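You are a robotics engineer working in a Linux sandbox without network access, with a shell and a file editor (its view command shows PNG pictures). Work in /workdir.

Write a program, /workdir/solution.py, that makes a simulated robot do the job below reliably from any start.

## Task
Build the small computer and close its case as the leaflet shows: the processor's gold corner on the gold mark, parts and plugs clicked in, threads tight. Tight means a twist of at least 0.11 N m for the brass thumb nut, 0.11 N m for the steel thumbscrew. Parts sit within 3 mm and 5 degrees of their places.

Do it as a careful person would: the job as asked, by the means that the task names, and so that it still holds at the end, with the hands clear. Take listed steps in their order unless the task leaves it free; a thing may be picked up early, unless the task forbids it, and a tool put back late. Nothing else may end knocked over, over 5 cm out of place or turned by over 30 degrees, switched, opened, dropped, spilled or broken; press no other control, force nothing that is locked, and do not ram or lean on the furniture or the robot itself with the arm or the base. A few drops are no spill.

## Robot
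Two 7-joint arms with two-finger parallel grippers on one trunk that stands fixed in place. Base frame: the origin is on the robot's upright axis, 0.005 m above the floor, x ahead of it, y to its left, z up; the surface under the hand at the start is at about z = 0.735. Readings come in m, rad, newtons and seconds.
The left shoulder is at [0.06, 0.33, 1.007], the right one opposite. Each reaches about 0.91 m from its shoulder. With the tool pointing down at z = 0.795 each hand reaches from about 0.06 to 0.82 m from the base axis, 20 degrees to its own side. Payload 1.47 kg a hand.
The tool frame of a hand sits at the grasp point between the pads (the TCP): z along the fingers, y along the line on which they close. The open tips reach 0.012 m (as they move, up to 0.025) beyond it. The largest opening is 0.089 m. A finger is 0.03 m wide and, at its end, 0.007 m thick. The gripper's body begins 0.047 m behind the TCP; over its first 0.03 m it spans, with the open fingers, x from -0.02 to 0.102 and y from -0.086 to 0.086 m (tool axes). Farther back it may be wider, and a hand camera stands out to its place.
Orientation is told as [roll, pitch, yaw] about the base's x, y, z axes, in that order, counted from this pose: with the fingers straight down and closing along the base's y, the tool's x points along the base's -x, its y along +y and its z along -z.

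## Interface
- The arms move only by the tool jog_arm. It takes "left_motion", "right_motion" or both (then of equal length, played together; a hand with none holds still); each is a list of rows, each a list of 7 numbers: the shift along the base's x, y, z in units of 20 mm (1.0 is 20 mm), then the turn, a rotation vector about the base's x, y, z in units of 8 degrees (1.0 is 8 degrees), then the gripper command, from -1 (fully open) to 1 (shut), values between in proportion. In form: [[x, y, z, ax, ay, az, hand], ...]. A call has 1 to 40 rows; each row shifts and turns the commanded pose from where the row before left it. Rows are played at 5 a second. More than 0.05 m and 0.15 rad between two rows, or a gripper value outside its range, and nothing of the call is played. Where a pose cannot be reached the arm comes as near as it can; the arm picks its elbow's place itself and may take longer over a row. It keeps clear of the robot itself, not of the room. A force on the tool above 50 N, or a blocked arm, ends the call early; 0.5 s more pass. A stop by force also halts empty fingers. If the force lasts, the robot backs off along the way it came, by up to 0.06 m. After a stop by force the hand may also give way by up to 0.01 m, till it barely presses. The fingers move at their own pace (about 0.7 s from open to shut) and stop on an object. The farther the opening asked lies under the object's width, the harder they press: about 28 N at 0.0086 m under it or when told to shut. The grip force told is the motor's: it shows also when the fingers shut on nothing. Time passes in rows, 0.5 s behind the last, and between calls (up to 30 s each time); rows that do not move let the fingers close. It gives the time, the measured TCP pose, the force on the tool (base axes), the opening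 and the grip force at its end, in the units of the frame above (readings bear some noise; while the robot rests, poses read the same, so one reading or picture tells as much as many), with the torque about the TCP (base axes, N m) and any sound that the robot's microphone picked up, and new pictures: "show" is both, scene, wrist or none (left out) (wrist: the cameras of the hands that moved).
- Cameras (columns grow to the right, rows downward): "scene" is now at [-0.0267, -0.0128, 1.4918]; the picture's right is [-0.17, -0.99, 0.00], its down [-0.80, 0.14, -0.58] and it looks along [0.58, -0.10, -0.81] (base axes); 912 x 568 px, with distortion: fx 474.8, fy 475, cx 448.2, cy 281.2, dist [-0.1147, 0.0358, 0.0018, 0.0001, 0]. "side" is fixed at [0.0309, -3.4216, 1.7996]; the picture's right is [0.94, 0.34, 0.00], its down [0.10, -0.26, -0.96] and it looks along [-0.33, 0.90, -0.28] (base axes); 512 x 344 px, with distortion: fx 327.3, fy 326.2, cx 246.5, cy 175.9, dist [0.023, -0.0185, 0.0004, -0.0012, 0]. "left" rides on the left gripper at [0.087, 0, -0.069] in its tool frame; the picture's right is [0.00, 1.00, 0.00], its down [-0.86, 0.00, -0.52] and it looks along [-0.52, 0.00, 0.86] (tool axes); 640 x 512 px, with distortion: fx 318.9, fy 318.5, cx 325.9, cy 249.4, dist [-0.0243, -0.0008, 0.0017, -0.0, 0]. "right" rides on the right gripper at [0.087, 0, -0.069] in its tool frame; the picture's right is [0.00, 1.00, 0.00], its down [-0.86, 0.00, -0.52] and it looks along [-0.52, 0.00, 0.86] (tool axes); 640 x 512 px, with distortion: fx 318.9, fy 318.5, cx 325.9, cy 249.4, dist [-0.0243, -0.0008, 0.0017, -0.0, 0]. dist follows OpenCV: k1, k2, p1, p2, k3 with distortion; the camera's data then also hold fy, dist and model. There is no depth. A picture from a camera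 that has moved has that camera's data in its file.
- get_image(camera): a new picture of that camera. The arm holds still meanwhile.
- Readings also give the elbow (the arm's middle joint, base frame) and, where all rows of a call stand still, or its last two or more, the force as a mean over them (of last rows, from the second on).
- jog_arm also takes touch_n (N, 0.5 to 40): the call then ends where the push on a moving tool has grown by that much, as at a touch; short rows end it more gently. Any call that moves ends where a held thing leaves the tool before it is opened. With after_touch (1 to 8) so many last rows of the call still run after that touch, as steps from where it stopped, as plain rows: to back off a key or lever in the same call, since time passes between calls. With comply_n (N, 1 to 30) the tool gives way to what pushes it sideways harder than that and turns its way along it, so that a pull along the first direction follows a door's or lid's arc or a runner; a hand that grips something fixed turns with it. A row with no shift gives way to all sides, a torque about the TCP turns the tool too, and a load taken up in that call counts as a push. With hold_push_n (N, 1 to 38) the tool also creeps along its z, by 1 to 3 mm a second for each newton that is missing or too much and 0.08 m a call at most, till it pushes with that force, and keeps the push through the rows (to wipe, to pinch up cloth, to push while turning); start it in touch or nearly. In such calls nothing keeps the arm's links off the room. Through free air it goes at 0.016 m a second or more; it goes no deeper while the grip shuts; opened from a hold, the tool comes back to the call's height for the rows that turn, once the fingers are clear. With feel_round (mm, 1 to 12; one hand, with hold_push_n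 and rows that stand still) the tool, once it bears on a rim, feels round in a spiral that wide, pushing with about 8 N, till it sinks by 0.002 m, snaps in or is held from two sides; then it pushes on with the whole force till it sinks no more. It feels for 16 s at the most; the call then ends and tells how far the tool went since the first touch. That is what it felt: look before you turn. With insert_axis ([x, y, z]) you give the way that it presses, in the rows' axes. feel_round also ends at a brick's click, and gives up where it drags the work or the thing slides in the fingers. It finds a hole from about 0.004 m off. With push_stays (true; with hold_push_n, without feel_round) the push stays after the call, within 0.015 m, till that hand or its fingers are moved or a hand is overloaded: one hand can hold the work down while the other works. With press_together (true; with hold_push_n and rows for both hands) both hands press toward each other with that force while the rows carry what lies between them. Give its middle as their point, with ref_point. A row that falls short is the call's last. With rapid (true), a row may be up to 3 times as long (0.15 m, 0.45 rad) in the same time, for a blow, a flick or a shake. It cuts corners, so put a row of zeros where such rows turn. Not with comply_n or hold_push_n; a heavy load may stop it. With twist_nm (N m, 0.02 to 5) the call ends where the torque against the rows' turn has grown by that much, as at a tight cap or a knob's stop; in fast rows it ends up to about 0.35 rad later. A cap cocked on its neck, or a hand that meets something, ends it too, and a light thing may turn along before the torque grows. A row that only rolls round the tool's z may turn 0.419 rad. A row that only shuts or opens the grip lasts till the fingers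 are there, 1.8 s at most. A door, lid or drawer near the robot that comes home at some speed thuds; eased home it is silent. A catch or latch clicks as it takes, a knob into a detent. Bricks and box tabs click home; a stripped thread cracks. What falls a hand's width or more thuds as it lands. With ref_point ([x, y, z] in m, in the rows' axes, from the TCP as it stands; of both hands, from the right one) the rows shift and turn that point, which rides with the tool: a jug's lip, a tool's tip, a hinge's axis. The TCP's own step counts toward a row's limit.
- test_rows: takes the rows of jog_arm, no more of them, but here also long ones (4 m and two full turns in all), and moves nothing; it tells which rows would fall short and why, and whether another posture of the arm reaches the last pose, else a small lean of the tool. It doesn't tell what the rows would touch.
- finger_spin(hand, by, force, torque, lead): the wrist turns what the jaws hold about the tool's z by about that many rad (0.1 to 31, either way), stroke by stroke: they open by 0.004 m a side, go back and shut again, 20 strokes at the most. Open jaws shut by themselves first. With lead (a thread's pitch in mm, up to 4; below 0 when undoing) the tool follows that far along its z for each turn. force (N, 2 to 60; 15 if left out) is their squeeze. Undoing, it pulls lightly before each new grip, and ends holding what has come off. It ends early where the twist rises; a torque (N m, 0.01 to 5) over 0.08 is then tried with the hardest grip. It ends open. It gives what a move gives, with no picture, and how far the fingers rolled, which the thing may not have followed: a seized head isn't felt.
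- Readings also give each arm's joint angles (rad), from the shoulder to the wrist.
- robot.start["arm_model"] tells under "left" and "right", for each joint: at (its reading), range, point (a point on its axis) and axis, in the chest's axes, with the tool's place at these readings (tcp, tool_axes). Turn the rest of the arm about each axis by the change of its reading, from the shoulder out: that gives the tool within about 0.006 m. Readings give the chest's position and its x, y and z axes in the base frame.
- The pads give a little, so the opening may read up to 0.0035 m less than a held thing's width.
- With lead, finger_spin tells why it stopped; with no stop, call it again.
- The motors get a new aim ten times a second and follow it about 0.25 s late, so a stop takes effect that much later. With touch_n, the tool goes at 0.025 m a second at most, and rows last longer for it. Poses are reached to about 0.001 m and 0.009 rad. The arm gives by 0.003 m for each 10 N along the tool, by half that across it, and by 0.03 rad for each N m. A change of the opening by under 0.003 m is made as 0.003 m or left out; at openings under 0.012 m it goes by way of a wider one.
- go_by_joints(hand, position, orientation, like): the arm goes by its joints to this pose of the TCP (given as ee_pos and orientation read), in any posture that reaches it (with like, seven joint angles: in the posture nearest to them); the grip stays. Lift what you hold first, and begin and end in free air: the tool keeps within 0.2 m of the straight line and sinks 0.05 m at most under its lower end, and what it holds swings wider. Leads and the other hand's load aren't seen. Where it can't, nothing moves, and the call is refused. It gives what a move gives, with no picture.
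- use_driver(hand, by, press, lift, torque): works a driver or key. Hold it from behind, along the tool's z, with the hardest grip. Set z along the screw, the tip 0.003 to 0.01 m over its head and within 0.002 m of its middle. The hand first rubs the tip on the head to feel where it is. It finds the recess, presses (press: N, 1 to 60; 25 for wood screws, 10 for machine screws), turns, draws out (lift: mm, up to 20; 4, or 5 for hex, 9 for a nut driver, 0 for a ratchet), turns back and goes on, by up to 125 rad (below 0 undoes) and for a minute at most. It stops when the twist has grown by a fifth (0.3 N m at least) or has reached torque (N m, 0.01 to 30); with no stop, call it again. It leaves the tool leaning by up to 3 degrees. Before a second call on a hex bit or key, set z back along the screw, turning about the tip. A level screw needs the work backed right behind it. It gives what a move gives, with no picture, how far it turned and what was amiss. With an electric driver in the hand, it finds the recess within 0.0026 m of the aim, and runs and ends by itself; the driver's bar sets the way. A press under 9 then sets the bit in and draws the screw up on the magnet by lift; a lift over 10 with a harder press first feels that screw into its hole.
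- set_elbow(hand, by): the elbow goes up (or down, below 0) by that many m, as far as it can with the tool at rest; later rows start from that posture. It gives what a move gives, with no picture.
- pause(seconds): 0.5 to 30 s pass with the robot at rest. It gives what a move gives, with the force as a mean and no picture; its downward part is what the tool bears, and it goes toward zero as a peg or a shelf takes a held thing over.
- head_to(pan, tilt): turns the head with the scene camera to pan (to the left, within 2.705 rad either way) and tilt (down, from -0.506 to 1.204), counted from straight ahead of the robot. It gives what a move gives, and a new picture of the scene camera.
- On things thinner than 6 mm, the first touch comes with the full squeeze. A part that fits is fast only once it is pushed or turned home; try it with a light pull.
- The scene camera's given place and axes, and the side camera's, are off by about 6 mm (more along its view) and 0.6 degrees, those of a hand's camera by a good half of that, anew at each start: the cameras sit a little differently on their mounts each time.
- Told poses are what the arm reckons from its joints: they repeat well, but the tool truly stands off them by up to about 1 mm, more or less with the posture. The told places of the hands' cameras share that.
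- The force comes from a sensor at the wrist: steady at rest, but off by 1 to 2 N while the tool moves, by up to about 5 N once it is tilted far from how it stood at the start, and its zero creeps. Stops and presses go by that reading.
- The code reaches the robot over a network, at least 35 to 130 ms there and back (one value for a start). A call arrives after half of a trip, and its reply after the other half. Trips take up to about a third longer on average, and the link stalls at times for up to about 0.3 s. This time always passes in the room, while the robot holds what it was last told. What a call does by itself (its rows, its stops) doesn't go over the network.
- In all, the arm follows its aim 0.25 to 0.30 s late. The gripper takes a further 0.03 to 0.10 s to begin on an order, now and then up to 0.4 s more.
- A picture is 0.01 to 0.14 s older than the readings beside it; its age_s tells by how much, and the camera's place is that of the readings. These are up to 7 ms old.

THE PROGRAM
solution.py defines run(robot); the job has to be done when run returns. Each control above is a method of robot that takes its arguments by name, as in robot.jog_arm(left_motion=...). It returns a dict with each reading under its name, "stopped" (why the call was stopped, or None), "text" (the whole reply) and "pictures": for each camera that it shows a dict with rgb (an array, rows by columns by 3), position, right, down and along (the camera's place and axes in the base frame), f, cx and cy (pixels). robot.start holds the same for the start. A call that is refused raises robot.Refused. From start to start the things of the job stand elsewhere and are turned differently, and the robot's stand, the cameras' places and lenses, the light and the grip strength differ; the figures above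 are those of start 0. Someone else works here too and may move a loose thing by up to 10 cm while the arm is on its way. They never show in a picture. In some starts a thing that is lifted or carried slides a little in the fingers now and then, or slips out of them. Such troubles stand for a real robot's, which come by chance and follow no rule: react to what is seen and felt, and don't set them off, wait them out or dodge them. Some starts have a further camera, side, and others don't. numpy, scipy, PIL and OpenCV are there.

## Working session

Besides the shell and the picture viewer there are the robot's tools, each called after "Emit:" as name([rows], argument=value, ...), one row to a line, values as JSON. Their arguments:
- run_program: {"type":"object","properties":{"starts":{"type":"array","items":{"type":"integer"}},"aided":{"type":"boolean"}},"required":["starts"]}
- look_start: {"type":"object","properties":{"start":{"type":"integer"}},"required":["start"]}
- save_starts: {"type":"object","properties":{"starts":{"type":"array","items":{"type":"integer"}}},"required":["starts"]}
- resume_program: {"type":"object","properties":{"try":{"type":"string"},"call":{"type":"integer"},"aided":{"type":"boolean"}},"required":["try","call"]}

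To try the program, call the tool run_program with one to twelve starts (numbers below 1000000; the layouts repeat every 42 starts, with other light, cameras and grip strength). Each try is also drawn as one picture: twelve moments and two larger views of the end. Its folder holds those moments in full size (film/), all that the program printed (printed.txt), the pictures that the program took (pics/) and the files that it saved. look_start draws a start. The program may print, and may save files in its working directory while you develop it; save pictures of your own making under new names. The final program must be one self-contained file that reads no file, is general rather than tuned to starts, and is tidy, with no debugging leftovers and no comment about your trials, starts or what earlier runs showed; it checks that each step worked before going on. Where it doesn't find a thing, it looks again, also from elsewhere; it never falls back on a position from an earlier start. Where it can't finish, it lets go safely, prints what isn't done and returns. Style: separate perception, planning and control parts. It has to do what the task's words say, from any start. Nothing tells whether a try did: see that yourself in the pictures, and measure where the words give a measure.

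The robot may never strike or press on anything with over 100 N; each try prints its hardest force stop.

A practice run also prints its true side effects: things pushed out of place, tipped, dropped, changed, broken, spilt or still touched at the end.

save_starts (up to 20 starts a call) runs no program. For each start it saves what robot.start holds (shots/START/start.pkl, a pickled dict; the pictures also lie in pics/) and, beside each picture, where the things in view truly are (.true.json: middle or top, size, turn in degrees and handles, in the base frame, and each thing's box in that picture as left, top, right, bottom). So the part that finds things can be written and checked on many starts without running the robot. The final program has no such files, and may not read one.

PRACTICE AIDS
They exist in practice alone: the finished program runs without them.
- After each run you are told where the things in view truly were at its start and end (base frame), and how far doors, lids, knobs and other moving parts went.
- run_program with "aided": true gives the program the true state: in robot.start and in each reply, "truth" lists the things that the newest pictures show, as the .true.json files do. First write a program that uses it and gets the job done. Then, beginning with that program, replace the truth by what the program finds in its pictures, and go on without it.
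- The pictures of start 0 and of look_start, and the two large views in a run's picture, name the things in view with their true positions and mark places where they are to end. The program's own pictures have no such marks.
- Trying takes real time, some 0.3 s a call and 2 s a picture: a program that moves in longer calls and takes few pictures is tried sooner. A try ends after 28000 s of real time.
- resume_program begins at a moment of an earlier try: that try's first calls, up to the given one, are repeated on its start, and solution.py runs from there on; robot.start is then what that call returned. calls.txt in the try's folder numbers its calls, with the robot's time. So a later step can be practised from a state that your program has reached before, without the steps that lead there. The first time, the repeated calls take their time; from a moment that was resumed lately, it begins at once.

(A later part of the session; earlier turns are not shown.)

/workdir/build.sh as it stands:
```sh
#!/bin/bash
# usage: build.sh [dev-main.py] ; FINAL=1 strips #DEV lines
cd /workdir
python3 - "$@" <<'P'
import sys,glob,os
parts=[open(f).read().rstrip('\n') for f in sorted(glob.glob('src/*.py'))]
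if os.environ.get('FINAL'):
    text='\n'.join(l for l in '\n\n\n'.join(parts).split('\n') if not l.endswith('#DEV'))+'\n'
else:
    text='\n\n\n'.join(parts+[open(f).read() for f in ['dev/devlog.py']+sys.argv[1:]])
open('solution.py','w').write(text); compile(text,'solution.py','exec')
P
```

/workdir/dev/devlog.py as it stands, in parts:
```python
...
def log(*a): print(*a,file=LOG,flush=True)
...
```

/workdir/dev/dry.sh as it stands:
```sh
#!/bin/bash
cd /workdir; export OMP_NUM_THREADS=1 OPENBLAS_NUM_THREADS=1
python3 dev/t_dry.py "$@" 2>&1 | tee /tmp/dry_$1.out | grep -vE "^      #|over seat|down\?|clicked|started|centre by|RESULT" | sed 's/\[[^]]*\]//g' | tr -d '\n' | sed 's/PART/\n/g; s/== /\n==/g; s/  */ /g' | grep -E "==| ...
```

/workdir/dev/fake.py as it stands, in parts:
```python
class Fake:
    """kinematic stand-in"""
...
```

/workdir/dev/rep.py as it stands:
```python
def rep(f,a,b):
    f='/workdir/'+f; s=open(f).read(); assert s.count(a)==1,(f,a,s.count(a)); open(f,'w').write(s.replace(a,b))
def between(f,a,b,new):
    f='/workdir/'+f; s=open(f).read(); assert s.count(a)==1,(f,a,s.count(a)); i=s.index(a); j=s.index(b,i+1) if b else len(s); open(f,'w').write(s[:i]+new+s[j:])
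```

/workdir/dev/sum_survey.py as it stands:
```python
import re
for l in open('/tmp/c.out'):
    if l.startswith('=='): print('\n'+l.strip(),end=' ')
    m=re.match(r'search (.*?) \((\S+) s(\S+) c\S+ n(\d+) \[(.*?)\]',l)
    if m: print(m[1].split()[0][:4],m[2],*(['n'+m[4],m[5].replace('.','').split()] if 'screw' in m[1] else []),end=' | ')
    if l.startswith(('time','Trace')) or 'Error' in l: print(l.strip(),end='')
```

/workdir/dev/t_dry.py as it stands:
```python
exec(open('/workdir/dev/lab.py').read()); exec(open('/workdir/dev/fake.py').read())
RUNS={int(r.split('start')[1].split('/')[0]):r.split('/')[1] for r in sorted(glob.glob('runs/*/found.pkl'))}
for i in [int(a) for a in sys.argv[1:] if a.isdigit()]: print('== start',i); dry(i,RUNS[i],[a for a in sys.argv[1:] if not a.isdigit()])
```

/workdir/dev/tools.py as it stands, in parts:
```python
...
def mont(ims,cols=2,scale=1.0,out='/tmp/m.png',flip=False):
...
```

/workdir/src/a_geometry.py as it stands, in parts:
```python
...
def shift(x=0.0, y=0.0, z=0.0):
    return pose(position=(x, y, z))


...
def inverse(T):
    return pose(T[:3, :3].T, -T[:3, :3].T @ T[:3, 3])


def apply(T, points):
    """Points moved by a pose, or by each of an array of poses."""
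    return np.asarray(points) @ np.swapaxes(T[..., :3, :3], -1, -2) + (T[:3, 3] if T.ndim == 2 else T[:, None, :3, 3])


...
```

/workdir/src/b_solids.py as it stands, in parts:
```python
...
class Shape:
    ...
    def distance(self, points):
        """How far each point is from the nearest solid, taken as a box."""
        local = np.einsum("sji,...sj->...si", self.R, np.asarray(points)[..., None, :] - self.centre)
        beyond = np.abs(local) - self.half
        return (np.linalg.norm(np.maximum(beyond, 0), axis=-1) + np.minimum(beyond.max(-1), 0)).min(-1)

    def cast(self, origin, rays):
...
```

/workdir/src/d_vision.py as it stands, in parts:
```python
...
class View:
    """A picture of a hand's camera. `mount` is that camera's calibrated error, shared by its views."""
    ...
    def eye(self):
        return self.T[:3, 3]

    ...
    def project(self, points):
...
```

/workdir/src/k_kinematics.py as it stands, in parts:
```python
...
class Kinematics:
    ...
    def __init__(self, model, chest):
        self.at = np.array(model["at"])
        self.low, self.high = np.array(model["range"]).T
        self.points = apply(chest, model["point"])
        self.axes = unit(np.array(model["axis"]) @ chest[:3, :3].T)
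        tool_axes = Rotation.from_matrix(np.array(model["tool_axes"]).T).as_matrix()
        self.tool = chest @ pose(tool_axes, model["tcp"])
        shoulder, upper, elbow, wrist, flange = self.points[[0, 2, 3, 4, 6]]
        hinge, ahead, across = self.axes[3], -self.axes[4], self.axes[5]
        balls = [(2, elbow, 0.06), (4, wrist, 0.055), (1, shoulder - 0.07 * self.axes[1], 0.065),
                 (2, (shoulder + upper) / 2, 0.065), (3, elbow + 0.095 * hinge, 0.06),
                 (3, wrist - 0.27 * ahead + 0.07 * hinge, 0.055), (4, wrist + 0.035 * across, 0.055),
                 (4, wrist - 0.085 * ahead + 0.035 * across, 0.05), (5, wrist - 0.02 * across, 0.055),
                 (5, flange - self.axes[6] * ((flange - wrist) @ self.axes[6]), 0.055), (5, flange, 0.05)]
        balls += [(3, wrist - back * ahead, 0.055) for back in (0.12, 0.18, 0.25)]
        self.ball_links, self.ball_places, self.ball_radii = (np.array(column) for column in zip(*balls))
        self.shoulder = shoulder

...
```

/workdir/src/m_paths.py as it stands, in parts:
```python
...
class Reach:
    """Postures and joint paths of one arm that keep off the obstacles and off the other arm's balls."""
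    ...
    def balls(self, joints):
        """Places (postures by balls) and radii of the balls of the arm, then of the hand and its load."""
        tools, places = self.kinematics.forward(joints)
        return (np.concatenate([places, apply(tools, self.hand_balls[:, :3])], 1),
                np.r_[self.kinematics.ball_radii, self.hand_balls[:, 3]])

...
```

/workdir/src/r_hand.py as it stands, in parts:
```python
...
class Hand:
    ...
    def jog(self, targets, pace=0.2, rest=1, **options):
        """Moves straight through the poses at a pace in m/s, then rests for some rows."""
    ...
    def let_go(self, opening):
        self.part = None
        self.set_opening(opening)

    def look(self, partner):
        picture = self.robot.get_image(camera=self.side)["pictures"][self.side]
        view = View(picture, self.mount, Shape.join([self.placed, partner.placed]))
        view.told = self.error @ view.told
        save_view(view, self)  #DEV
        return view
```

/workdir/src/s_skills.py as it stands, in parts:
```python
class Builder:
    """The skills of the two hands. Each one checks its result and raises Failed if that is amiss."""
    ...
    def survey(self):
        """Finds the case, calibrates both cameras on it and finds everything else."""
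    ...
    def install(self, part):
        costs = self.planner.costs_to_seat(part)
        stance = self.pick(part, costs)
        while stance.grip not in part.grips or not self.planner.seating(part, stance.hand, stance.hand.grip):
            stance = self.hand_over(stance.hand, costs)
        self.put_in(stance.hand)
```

```bash
cd /workdir && cat > /tmp/t1.py <<'E'
exec(open('/workdir/dev/lab.py').read()); exec(open('/workdir/dev/fake.py').read())
for i in (0,1):
  R=Fake(i)
  for s,h in R.H.items():
    k=h.kinematics; print(i,s,k.at); print((k.points*1e3).round().astype(int).tolist()); print(k.axes.round(2).tolist())
E
python3 /tmp/t1.py
```

```text
0 left [ 1.13 -0.55 -0.46  2.13 -0.23  1.51 -2.39]
[[60, 330, 1007], [60, 330, 1007], [-4, 467, 1257], [34, 441, 1282], [299, 218, 1337], [299, 218, 1337], [355, 166, 1240]]
[[0.0, 0.0, -1.0], [0.91, 0.42, 0.0], [0.22, -0.47, -0.85], [0.65, 0.72, -0.23], [-0.73, 0.68, 0.06], [0.68, 0.73, -0.0], [0.0, 0.0, 1.0]]
0 right [ 1.16 -0.34 -0.66  2.15 -0.22  1.27 -2.55]
[[60, -330, 1007], [60, -330, 1007], [21, -419, 1283], [66, -397, 1297], [366, -216, 1267], [366, -216, 1267], [429, -174, 1170]]
[[0.0, 0.0, 1.0], [-0.92, 0.4, 0.0], [-0.13, -0.3, 0.94], [-0.49, 0.85, 0.2], [0.79, 0.53, -0.3], [-0.56, 0.83, 0.0], [-0.0, -0.0, -1.0]]
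1 left [ 0.7  -0.14 -0.19  1.98 -0.03  1.3  -2.63]
[[60, 330, 1007], [60, 330, 1007], [27, 357, 1297], [73, 332, 1304], [380, 162, 1289], [380, 162, 1289], [446, 124, 1193]]
[[0.0, 0.0, -1.0], [0.64, 0.77, 0.0], [0.11, -0.09, -0.99], [0.48, 0.87, -0.03], [-0.84, 0.47, 0.26], [0.49, 0.87, 0.0], [-0.0, 0.0, 1.0]]
1 right [ 1.13 -0.52 -0.63  2.12 -0.3   1.46 -2.55]
[[60, -330, 1007], [60, -330, 1007], [-2, -462, 1261], [42, -442, 1282], [343, -265, 1319], [343, -265, 1319], [405, -222, 1222]]
[[0.0, 0.0, 1.0], [-0.9, 0.43, 0.0], [-0.21, -0.45, 0.87], [-0.51, 0.81, 0.3], [0.82, 0.56, -0.11], [-0.56, 0.83, 0.0], [-0.0, 0.0, -1.0]]
```

```bash
cd /workdir && python3 - <<'E'
exec(open('dev/rep.py').read())
rep('src/k_kinematics.py','hinge, ahead, across = self.axes[3], -self.axes[4], self.axes[5]','hinge, ahead, across = self.axes[3], self.axes[4] * np.sign(self.axes[4] @ (wrist - elbow)), self.axes[5]')
rep('src/b_solids.py','''        local = np.einsum("sji,...sj->...si", self.R, np.asarray(points)[..., None, :] - self.centre)
        beyond = np.abs(local) - self.half
        return (np.linalg.norm(np.maximum(beyond, 0), axis=-1) + np.minimum(beyond.max(-1), 0)).min(-1)
''','''        beyond = np.array([np.abs(points @ axis - np.sum(self.centre.T * axis, 0)) - half for axis, half in zip(self.R.T, self.half.T)])
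        return (np.sqrt(np.sum(np.maximum(beyond, 0) ** 2, 0)) + np.minimum(beyond.max(0), 0)).min(-1)
''')
E
cat > /tmp/t1.py <<'E'
exec(open('/workdir/dev/lab.py').read()); exec(open('/workdir/dev/fake.py').read())
ims=[]
for i,c in ((0,'scene'),(3,'scene'),(1,'scene'),(5,'scene')):
  R=Fake(i); v=View(R.start['pictures'][c],np.eye(4),None); im=v.rgb[:,:,::-1].copy()
  for s,h in R.H.items():
    P,r=Reach(h.kinematics,None).balls(h.joints)
    for p,q,rr in zip(P[0],v.project(P[0]),r[:14]): cv2.circle(im,tuple(q.astype(int)),int(abs(rr*v.K[0,0]/max(apply(inverse(v.T),p)[2],.05))),(0,0,255),1)
  ims.append(cv2.resize(im,None,fx=600/im.shape[1],fy=600/im.shape[1],interpolation=cv2.INTER_AREA))
mont(ims,2,1)
E
python3 /tmp/t1.py
```

```text
(no output)
```

View /tmp/m.png

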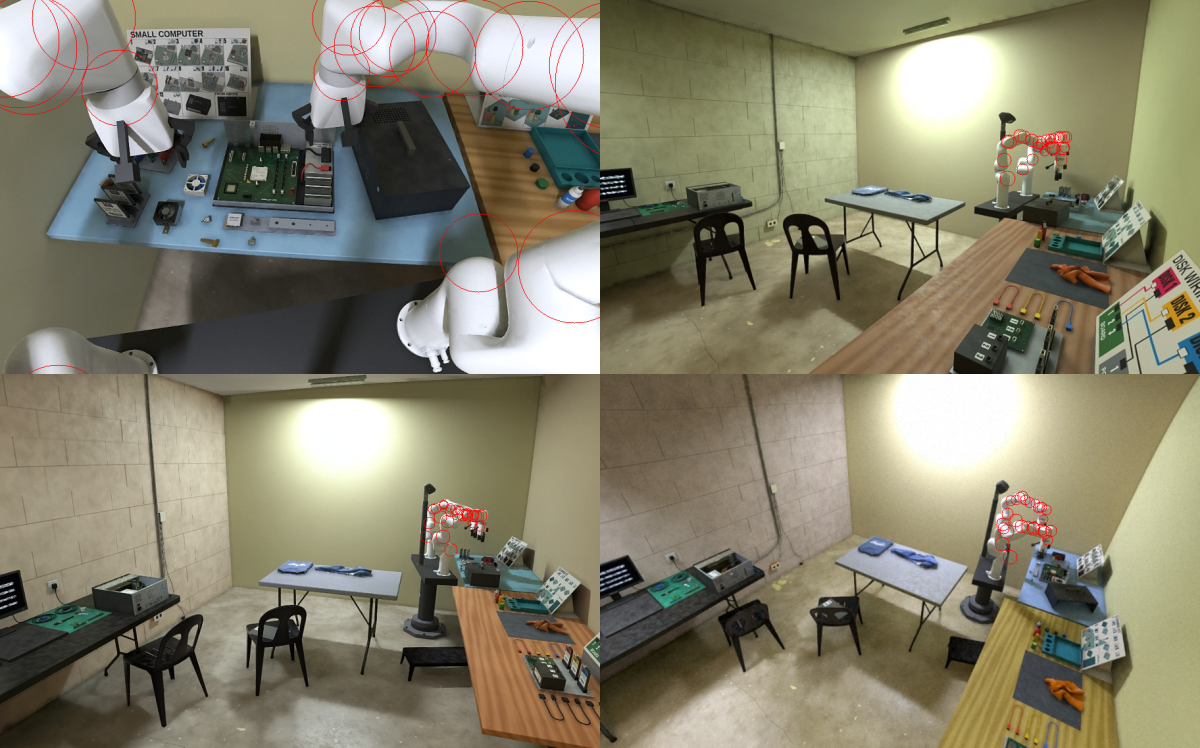

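```bash
cd /workdir && export OMP_NUM_THREADS=1 OPENBLAS_NUM_THREADS=1; (python3 dev/t_survey.py 1 > /tmp/c.out 2>&1 &) ; W=300 dev/dry.sh 0 nut plug fan; sleep 10; python3 dev/sum_survey.py; echo; cat > dev/exp.py <<'E'
ONLY=[]
def run(robot):
    B=Builder(robot)
    B.survey()
    pickle.dump(({h.side:h.mount for h in B.hands},B.scene.case.T),open('cal.pkl','wb')); pickle.dump([t.T for t in B.scene.things],open('found.pkl','wb'))
    log('survey cpu',time.process_time())
    for part in B.scene.parts:
        if ONLY and not any(o in part.name for o in ONLY): continue
        TAG[0]=part.name.replace(' ','-'); log('PART',part.name,'cpu %.0f'%time.process_time())
        try: B.install(part)
        except Exception as e:
            log('FAILED',part.name,e if isinstance(e,Failed) else traceback.format_exc()); print('FAILED',part.name,e)
            for h in B.hands:
                if h.part: B.look(h); h.let_go(h.width+0.01); h.jog([shift(z=0.05)@h.aim]); part.T=None
E
./build.sh dev/exp.py; (sleep 200; python3 dev/t_survey.py 0 2 3 4 5 6 7 8 9 10 11 >> /tmp/c.out 2>&1 &) >/dev/null 2>&1 &
```

```text
==start 0views 18
 rear thumb nut pick right 2 cost 3.50 open 26.2 hand over 0 cost 3.49 + 0.59 seat cost 0.74 open 36.2 cpu 6.7
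 front thumb nut pick left 6 cost 6.76 open 36.2 hand over 3 cost 6.32 + 0.65 hand over 0 cost 3.47 + 0.51 seat cost 0.72 open 36.2 cpu 8.8
 case fan pick right 3 cost 3.89 open 78.2 hand over 0 cost 3.88 + 0.62 seat cost 1.17 open 68.4 cpu 3.8
 data plug pick right 2 cost 7.02 open 19.7 hand over 1 cost 4.22 + 0.00 seat cost 0.64 open 16.0 cpu 1.6
 power plug pick right 2 cost 7.47 open 41.9 hand over 0 cost 4.95 + 0.00 seat cost 1.40 open 16.2 cpu 0.9

== start 1 hood 0.86 | leaf 0.56 | tray 0.45 | disk 0.46 | card 0.45 | cool 0.68 | case 0.56 | heat 0.47 | rear 0.48 | fron 0.37 | left 0.49 n125 ['263', '-254'] | righ 0.47 n185 ['283', '-111'] | time 15 14 leaflet [227.9 340.3   8. ] missing []
```

```bash
cd /workdir && wc -l src/*.py dev/*.py && cat /tmp/c.out | tail -5; ps aux | grep python | head
```

```text
   101 src/a_geometry.py
   146 src/b_solids.py
    34 src/c0_gripper.py
   101 src/c1_shapes.py
   102 src/c2_parts.py
   209 src/d_vision.py
   106 src/e_detect.py
   169 src/f_scene.py
    78 src/k_kinematics.py
   116 src/m_paths.py
   200 src/n_grasps.py
   146 src/r_hand.py
   274 src/s_skills.py
    74 dev/ba.py
    20 dev/base0.py
    89 dev/collect1.py
    43 dev/collect2.py
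    19 dev/devlog.py
    14 dev/exp.py
    40 dev/fake.py
    20 dev/fits.py
    29 dev/lab.py
    41 dev/meas.py
     4 dev/rep.py
     6 dev/sum_survey.py
     3 dev/t_dry.py
    12 dev/t_grips.py
    16 dev/t_room.py
    14 dev/t_survey.py
    32 dev/tools.py
    37 dev/tune.py
    35 dev/tune_parts.py
     9 dev/views.py
  2339 total
search left thumbscrew (0.49 s0.46 c0.77 n125 [ 263. -254.]) (0.47 s0.43 c0.78 n185 [ 283. -111.]) (0.22 s0.26 c0.56 n82 [803. -17.])
  spots [([286, -107], 0.43), ([813, -14], 0.41), ([729, 151], 0.35), ([488, 399], 0.32), ([399, 110], 0.3)]
  swept [([282, -110], 0.23), ([803, -17], 0.18), ([799, -9], 0.18), ([282, -110], 0.12)]
search right thumbscrew (0.47 s0.43 c0.78 n185 [ 283. -111.]) (0.26 s0.26 c0.71 n120 [800. -10.]) (0.22 s0.26 c0.56 n82 [803. -17.])
time 15 14 leaflet [227.9 340.3   8. ] missing []
agent     4157  0.0  0.0   4320  2664 ?        S    04:07   0:00 grep python
```

```bash
cd /workdir && cat src/c2_parts.py src/f_scene.py
```

```text
@dataclass(eq=False)
class Grip:
    """A pose of the tool in a part's frame, the part's width between the pads, and the side that the tool slants in from."""
    T: np.ndarray
    width: float
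    cost: float = 0.0
    slant: tuple = (0, 0, 0)

    def backed(self, distance):
        return shift(*distance * unit(self.slant - self.T[:3, 2])) @ self.T


@dataclass(eq=False)
class Thing:
    name: str
    shape: Shape
    tilts: tuple = ((0, 0),)
    T: np.ndarray = None

    def __post_init__(self):
        self.bounds = self.shape.bounds()
        self.middle, self.size = self.bounds.centre[0], self.bounds.radius[0]

    @property
    def placed(self):
        return self.shape.at(self.T)

    def rests(self):
        """The poses in which it lies on a level: tipped about x, then y, by each pair of degrees in `tilts`."""
        poses = [turn(Y * about_y * DEG) @ turn(X * about_x * DEG) for about_x, about_y in self.tilts]
        return [shift(z=-self.shape.at(T).corners()[:, 2].min()) @ T for T in poses]


@dataclass(eq=False)
class Part(Thing):
    seat: np.ndarray = None      # where it belongs, in the case's frame
    depth: float = 0.0           # how far above its seat it meets the rim
    drop: float = 0.0            # how far above its seat the fingers may have to let it go
    rest: float = 0.0            # how far above its seat it rests until it is clicked in or screwed down
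    pitch: float = 0.0           # of its thread, in mm
    twins: tuple = (np.eye(4),)  # the turns that leave it looking the same
    grips: tuple = ()            # grips that can seat it
    spare_grips: tuple = ()      # grips that can only lift it
    home: tuple = None           # the name of the thing that holds it, and its pose there
    meeting: np.ndarray = None   # for a plug on its lead: where it changes hands, in the case's frame
    seated: bool = False

    @property
    def clicks(self):
        return self.rest > 0 and not self.pitch


def pinch(tips, along, closing, width, cost=0.0, slant=(0, 0, 0)):
    """The two grips, one for each side of the camera, that put the finger tips at a point (mm)."""
    tcp = np.array(tips) * MM - along * tip_reach(width * MM)
    return [Grip(facing(along, side * np.cross(closing, along), tcp), width * MM, cost, slant) for side in (1, -1)]


def turns(count, axis=Z, height=0):
    return [shift_mm(z=height) @ turn(axis * 2 * np.pi * k / count) @ shift_mm(z=-height) for k in range(count)]


def parts_in_order():
    """The parts in the order of the leaflet."""
    processor = Part("processor", PROCESSOR, seat=shift_mm(-3, 54, 21.7), depth=3.2 * MM,
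                     grips=pinch((0, 0, 2.0), -Z, Y, 38) + pinch((0, 0, 2.0), -Z, X, 38), drop=1.6 * MM, home=("tray", shift_mm(z=16)))
    cooler = Part("cooler", COOLER, seat=shift_mm(-3, 54, 27), depth=12.2 * MM, twins=turns(2),
                  grips=pinch((0, 0, 24), -Z, Y, 58) + pinch((0, 0, 24), -Z, X, 58, 0.3))
    nuts = [Part(f"{name} thumb nut", NUT, ((0, 82.7),), seat=shift_mm(x, y, 29.7), depth=10.9 * MM, rest=5 * MM, pitch=0.7, twins=turns(12),
                 grips=pinch((0, 0, 39.5), -Z, Y, 18),
                 spare_grips=pinch((3, 0, 18), X, Y, 8) + pinch((2.5, 0, 2), bearing(0, 97.3), Y, 8, 0.3) + pinch((5, 0, 52), X, Y, 18, 0.3)
                 + [grip for y in (-11, 0, 11) for grip in pinch((2.5, y, 24.4), X, Z, 48.8, 1)])
            for name, (x, y) in zip(("rear", "front"), STUD_PLACES)]
    cell = Part("clock cell", CELL, seat=shift_mm(-85, 77, 16.5), depth=7.2 * MM, rest=1.5 * MM, twins=turns(2),
                grips=pinch((0, 0, 11.5), -Z, X, 3.2), home=("tray", shift_mm(0, -57, 4)))
    sink = Part("heat sink", HEAT_SINK, seat=shift_mm(-60, 130, 17), depth=3.3 * MM, rest=1.5 * MM, twins=turns(2),
                grips=pinch((0, 0, 8), -Z, Y, 32) + pinch((0, 0, 8), -Z, X, 32, 0.1))
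    memory = [Part(f"{name} memory module", MEMORY, seat=shift_mm(-3, y, 16), depth=17.5 * MM, rest=1.5 * MM,
                   grips=pinch((0, 0, 19), -Z, Y, 6.8), home=("card holder", shift_mm(0, place, 4.5)))
              for name, y, place in (("left", 2, 25), ("right", -22, 63))]
    cards = [Part(name, shape, seat=shift_mm(62, y, 16), depth=8.3 * MM, rest=1.5 * MM,
                  grips=pinch((-2, 0, 48), -Z, Y, 1.6), home=("card holder", shift_mm(0, place, 4.5)))
             for name, shape, y, place in (("sound card", SOUND_CARD, 111, -60), ("network card", NETWORK_CARD, 151, -14))]
    fan = Part("case fan", FAN, ((0, -90), (0, 90), (0, 0)), seat=shift_mm(98.3, 28, 48), depth=26 * MM, rest=1.5 * MM, twins=turns(4, X, 30),
               grips=pinch((-13, 0, 45), -bearing(180, 5), Y, 60),
               spare_grips=pinch((-2, 0, 24), -X, Y, 60) + pinch((2, 0, 24), X, Y, 60))
    plugs = [Part(name, shape, seat=shift_mm(x, -49, 16.5), depth=6.9 * MM, rest=1.5 * MM, grips=grips, spare_grips=spare_grips,
                  home=("case", shift_mm(place, -159, height) @ turn(X * -90 * DEG)),
                  meeting=shift_mm(0.85 * x - 3, -115, 67) @ turn(X * -55 * DEG))
             for name, shape, x, place, height, grips, spare_grips in (
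                 ("data plug", DATA_PLUG, -60, 6.5, 49.3, pinch((-7, 0, 18), -Z, Y, 7.6, slant=-0.7 * X), pinch((0, 2.2, 0), Y, X, 15.7)),
                 ("power plug", POWER_PLUG, 22, 57, 50.7, pinch((-4, 0, 14), -Z, Y, 10.6, slant=-0.7 * X), pinch((31, 3.3, 14.6), Y, Z, 29.3)))]
    disks = [Part(f"{name} disk", DISK, seat=shift_mm(x, y, 6), depth=42 * MM, rest=1.5 * MM, twins=turns(2),
                  grips=pinch((0, 0, 78), -Z, X, 7), home=("disk holder", shift_mm(place, 0, 5)))
             for name, (x, y), place in zip(("rear", "middle", "front"), BAY_PLACES, (-40, 0, 40))]
    hood = Part("hood", HOOD, seat=shift_mm(0, 0.5, 5), depth=118 * MM, grips=pinch((-10, 0, 128), -Z, X, 17.4))
    screws = [Part(f"{name} thumbscrew", SCREW, ((0, 90), (0, 59)), seat=shift_mm(x, y, 115), depth=8.3 * MM, rest=4.5 * MM, pitch=0.8, twins=turns(12),
                   grips=[grip for z, cost in ((13.5, 0), (17.3, 0.2), (18.5, 0.8)) for grip in pinch((0, 0, z), -Z, Y, 18, cost)],
                   spare_grips=pinch((6, 0, 0.3), X, Y, 18) + pinch((4, 0, 26), X, Y, 18) + pinch((0, 0, 7), Z, Y, 3.5)
                   + pinch((4, 0, -8.7), X, Y, 3.5) + pinch((10, 0, 20), bearing(0, 121), Y, 18) + pinch((4, 0, 11), X, Z, 22, 1))
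              for name, (x, y) in zip(("left", "right"), SCREW_PLACES)]
    return [processor, cooler, *nuts, cell, sink, *memory, *cards, fan, *plugs, *disks, hood, *screws]
BENCH_HEIGHT = 0.738
BENCH_BY_CASE = shift_mm(-242, 645)
LEAST_MERIT = 0.25


class Scene:
    """Where the things are, as far as the pictures have shown."""

    def __init__(self, parts):
        self.case, self.bench, self.leaflet, self.tray = (Thing(*named) for named in (
            ("case", CASE), ("bench", BENCH), ("leaflet", LEAFLET), ("tray", TRAY)))
        self.card_rack, self.disk_rack = Thing("card holder", CARD_RACK), Thing("disk holder", DISK_RACK)
        self.parts, self.hood = parts, next(part for part in parts if part.shape is HOOD)
        self.things = [self.case, self.bench, self.leaflet, self.tray, self.card_rack, self.disk_rack, *parts]

    @property
    def level(self):
        return self.case.T[2, 3]

    def scenery(self, *without):
        return Shape.join([FLOOR] + [thing.placed for thing in self.things if thing.T is not None and thing not in without])

    def held_by(self, thing):
        return [part for part in self.parts if part.home and part.home[0] == thing.name]

    def holder_of(self, part):
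        return next((thing for thing in self.things if part in self.held_by(thing)), None)

    def laden(self, thing):
        """The shape of a thing with the parts that it holds, and the scenery round them."""
        held = self.held_by(thing)
        return Shape.join([thing.shape, *(part.shape.at(part.home[1]) for part in held)]), self.scenery(thing, *held)

    def move(self, thing, T):
        """Gives a thing a new pose, or none; the parts that it holds go with it."""
        thing.T = T
        for part in self.held_by(thing):
            part.T = None if T is None else T @ part.home[1]

    def obstacles(self, *without):
        """Coarse boxes for the arms to keep off; until the case is found, room for any layout."""
        if self.case.T is None:
            walls = [WALLS[:1].at(flat_pose(x, 0.5, 0.7, yaw * DEG)) for x, yaw in ((0.1, 16), (0.65, -16))]
            return Shape.join([TRUNK, *walls, Shape.of(box((150, 2000), 3000, (0, 900), GREY), box((720, 2000), 3000, (0, 1010), GREY))])
        boxes = [TRUNK, WALLS.at(self.bench.T), CASE_BULK.at(self.case.T)]
        if self.hood.T is None or self.disk_rack.T is None:
            boxes.append(BENCH.at(self.bench.T @ shift(z=0.16)))
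        return Shape.join(boxes + [thing.placed[thing.shape.hard] if thing.shape.hard.sum() < 5 else thing.bounds.at(thing.T)
                                   for thing in self.things[1:] if thing.T is not None and thing not in without
                                   and (thing.T[2, 3] < self.level + 0.06 or thing is self.hood)])

    def find_case(self, views):
        """Finds the case roughly; the bench and the leaflet get a first place beside it."""
        ground = Shape.of(box(9000, 9000, (700, 725), BENCH_BLUE))
        T = sweep(CASE, shift(0.57, 0, BENCH_HEIGHT), 0.22, 30, views, ground)[1]
        fit = fit_shape(CASE, T, freedom(T, (7, 7, 9), (0.3, 0.3, 2)), clearest_views(views, CASE.at(T), ground, 1), ground, 5, 2)
        log("find_case", round(fit.support, 2), fit.count, pp(fit.T))  #DEV
        if fit.support > 0.4 and fit.count > 500:
            self.case.T = flat_pose(*fit.T[:3, 3], yaw_of(fit.T))
            self.bench.T, self.leaflet.T = self.case.T @ BENCH_BY_CASE, self.case.T @ shift(0.18, 0.33)
        return self.case.T is not None

    def calibrate(self, views):
        """Fits the case in each view, then solves for its pose and for the errors of the cameras' mounts."""
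        mounts = list({id(view.mount): view.mount for view in views}.values())
        ground = FLOOR.at(shift(z=self.level))
        ground.colour = BENCH.colour
        for shifts, turns, tries in (((7, 7, 8), (0.3, 0.3, 2), 2), (1.5, 0.2, 1)):
            fits = [fit_shape(CASE, self.case.T, freedom(self.case.T, shifts, turns), [view], ground, 5, tries) for view in views]
            usable = [(view, fit) for view, fit in zip(views, fits) if fit.count > 300 and fit.support > 0.4]
            arm_error = np.diag(np.repeat((0.35 * MM, 0.04 * DEG), 3) ** 2)
            weights = [np.linalg.cholesky(np.linalg.inv(9 * fit.covariance + arm_error)).T for _, fit in usable]

            def residuals(unknown):
                case, errors = twisted(self.case.T, unknown[:6]), unknown[6:].reshape(-1, 6)
                mount_of = {id(mount): twisted(np.eye(4), error) for mount, error in zip(mounts, errors)}
                apart = [weight @ twist_between(case, view.told @ mount_of[id(view.mount)] @ inverse(view.T) @ fit.T)
                         for (view, fit), weight in zip(usable, weights)]
                return np.concatenate([*apart, case[2, :2] / (0.03 * DEG), (errors / np.repeat((8 * MM, 0.5 * DEG), 3)).ravel()])

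            solution = least_squares(residuals, np.zeros(6 + 6 * len(mounts)), loss="soft_l1", x_scale=MM)
            log("calibrate", len(usable), np.array([f.support for f in fits]), [f.count for f in fits], "rms", np.sqrt(np.mean(solution.fun ** 2)).round(2), solution.x * 1e3)  #DEV
            self.case.T = twisted(self.case.T, solution.x[:6])
            for mount, error in zip(mounts, solution.x[6:].reshape(-1, 6)):
                mount[:] = twisted(np.eye(4), error)
        return all(sum(view.mount is mount for view, _ in usable) >= 4 for mount in mounts)

    def fit(self, thing, guess, free, views, tries=1):
        shape, scenery = self.laden(thing)
        views = clearest_views(views, shape.at(guess), scenery)
        fit = fit_shape(shape, guess, free, views, scenery, min(1.6 + 35 * thing.size, 6), tries)
        fit.colour = colour_agreement(shape.at(fit.T), views, scenery)
        return fit

    def anchor(self, views):
        """For each view, the correction that puts the case in its place: the arm's error. Follows the case if it has slid."""
        def fit_each():
            shape = Shape.join([CASE, HOOD.at(self.hood.home[1])]) if self.hood.seated else CASE
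            scenery = self.scenery(self.case, self.hood.seated and self.hood)
            fits = [fit_shape(shape, self.case.T, freedom(self.case.T, 1.3, 0.18), [view], scenery, 5) for view in views]
            log("    anchor", *("%.2f %d %s" % (fit.support, fit.count, tw(self.case.T, fit.T)) for fit in fits))  #DEV
            return fits, max(fits, key=lambda fit: fit.count)

        fits, widest = fit_each()
        if widest.count > 150 and widest.support < 0.4:
            found = self.search(self.case, [self.case.T], 0.11, 30, views)
            if found.support > widest.support + 0.08:
                self.move(self.case, flat_pose(*found.T[:2, 3], self.level, yaw_of(found.T)))
                fits, widest = fit_each()
        good = [fit.count > 80 and fit.support > 0.3 for fit in fits]
        drift = sum(twist_between(self.case.T, fit.T) * usable for fit, usable in zip(fits, good)) / 4
        self.move(self.case, twisted(self.case.T, drift * (1, 1, 0, 0, 0, 1)))
        return [self.case.T @ inverse(fit.T) if usable else np.eye(4) for fit, usable in zip(fits, good)]

    def follow(self, thing, views, shifts, turns, frame=None, further=4):
        """Fits a thing near where it is thought to be, or further off if it is not there; tells whether it was seen."""
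        frame = shift(*apply(thing.T, thing.middle)) if frame is None else frame
        free = freedom(thing.T, shifts, turns, frame)
        near, far = self.fit(thing, thing.T, free, views), self.fit(thing, thing.T, (free.T * further).T, views, 3)
        fit = far if far.support > near.support + 0.05 else near
        log("    follow", thing.name, "near %.2f far %.2f c %.2f n %d" % (near.support, far.support, fit.colour, fit.count), "moved", tw(frame, fit.T @ inverse(thing.T) @ frame))  #DEV
        note_fit(self, thing, fit, views)  #DEV
        seen = fit.support > 0.3 and fit.count > 14 and fit.colour > 0.1
        if seen:
            self.move(thing, fit.T)
        return seen

    def follow_resting(self, part, views):
        """Fits a part that rests on something, after the holder that it stands in; tells whether it was seen."""
        holder = self.holder_of(part)
        return all(self.follow(thing, views, (1.5, 1.5, 0.3), (0.1, 0.1, 0.05 / thing.size), further=(4, 4, 1, 1, 1, 4))
                   for thing in (holder, part) if thing not in (None, self.case))

    def search(self, thing, guesses, reach, leeway, views):
        """The best fit of a thing that rests near one of the guesses."""
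        shape, scenery = self.laden(thing)
        found = sorted((sweep(shape, T, reach, leeway, views, scenery) for T in guesses), key=lambda hit: -hit[0])
        log("  swept", [((apply(T, thing.middle)[:2] * 1e3).astype(int).tolist(), round(s, 2)) for s, T in found[:4]])  #DEV
        fits, play = [Fit(None)], 1.2 + 8 * thing.size
        for score, T in found[:3]:
            if score > 0.6 * found[0][0]:
                free = freedom(T, (play, play, 0.1), (0, 0, 1.5 + 0.1 / thing.size), shift(*apply(T, thing.middle)))
                fits += [self.fit(thing, T @ way, free, views) for way in turns(1 + (thing is self.hood))]
        fits.sort(key=lambda fit: -fit.merit)
        log("search", thing.name, *("(%.2f s%.2f c%.2f n%d %s)" % (f.merit, f.support, f.colour, f.count, (apply(f.T, thing.middle)[:2] * 1e3).round()) for f in fits[:3] if f.T is not None))  #DEV
        return fits[0]

    def find_fixtures(self, views):
        """Finds the bench, the leaflet, the hood and the holders, with the parts that stand in them."""
        self.move(self.case, self.case.T)
        self.bench.T, self.leaflet.T = self.case.T @ BENCH_BY_CASE, None
        self.bench.T = fit_shape(BENCH, self.bench.T, freedom(self.bench.T, (8, 8, 0), (0, 0, 0.3), self.case.T), views,
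                                 Shape.join([self.scenery(self.bench), TRUNK]), 12).T
        for thing, xs, y, leeway in ((self.hood, (-0.08, 0.04, 0.16), -0.43, 90), (self.leaflet, (0.22,), 0.33, 15),
                                     (self.tray, (-0.17,), 0.11, 15), (self.disk_rack, (-0.1,), 0.42, 60),
                                     (self.card_rack, (0.08,), 0.37, 45)):
            fit = self.search(thing, [self.case.T @ shift(x, y) for x in xs], 0.14, leeway, views)
            self.move(thing, fit.T if fit.support > 0.22 else None)
        return all(thing.T is not None for thing in (self.hood, self.leaflet, self.tray, self.card_rack, self.disk_rack))

    def find_loose(self, part, views):
        """Finds a part that lies on the bench; if it is not found, it is left without a place."""
        rests = [shift(*-apply(rest, part.middle)[:2]) @ rest for rest in part.rests()]
        lying, hiding = part.shape.at(rests[0]), Shape.join([TRUNK, self.scenery(part, self.bench)[1:]])
        grid = apply(self.bench.T, np.dstack(np.broadcast_arrays(*np.ogrid[0:0.6:0.003, -1.24:-0.01:0.003], lying.centre[:, 2].max())))
        spots = colour_spots(part.shape, np.median(part.bounds.half), grid, views, hiding, 5)
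        fit = self.search(part, [shift(x, y, self.level) @ rest for x, y, _ in spots for rest in rests], 0.8 * min(part.size, 0.025),
                          90 if 1 < len(part.twins) < 5 else 180, views)
        part.T = fit.T if fit.merit > LEAST_MERIT else None
```

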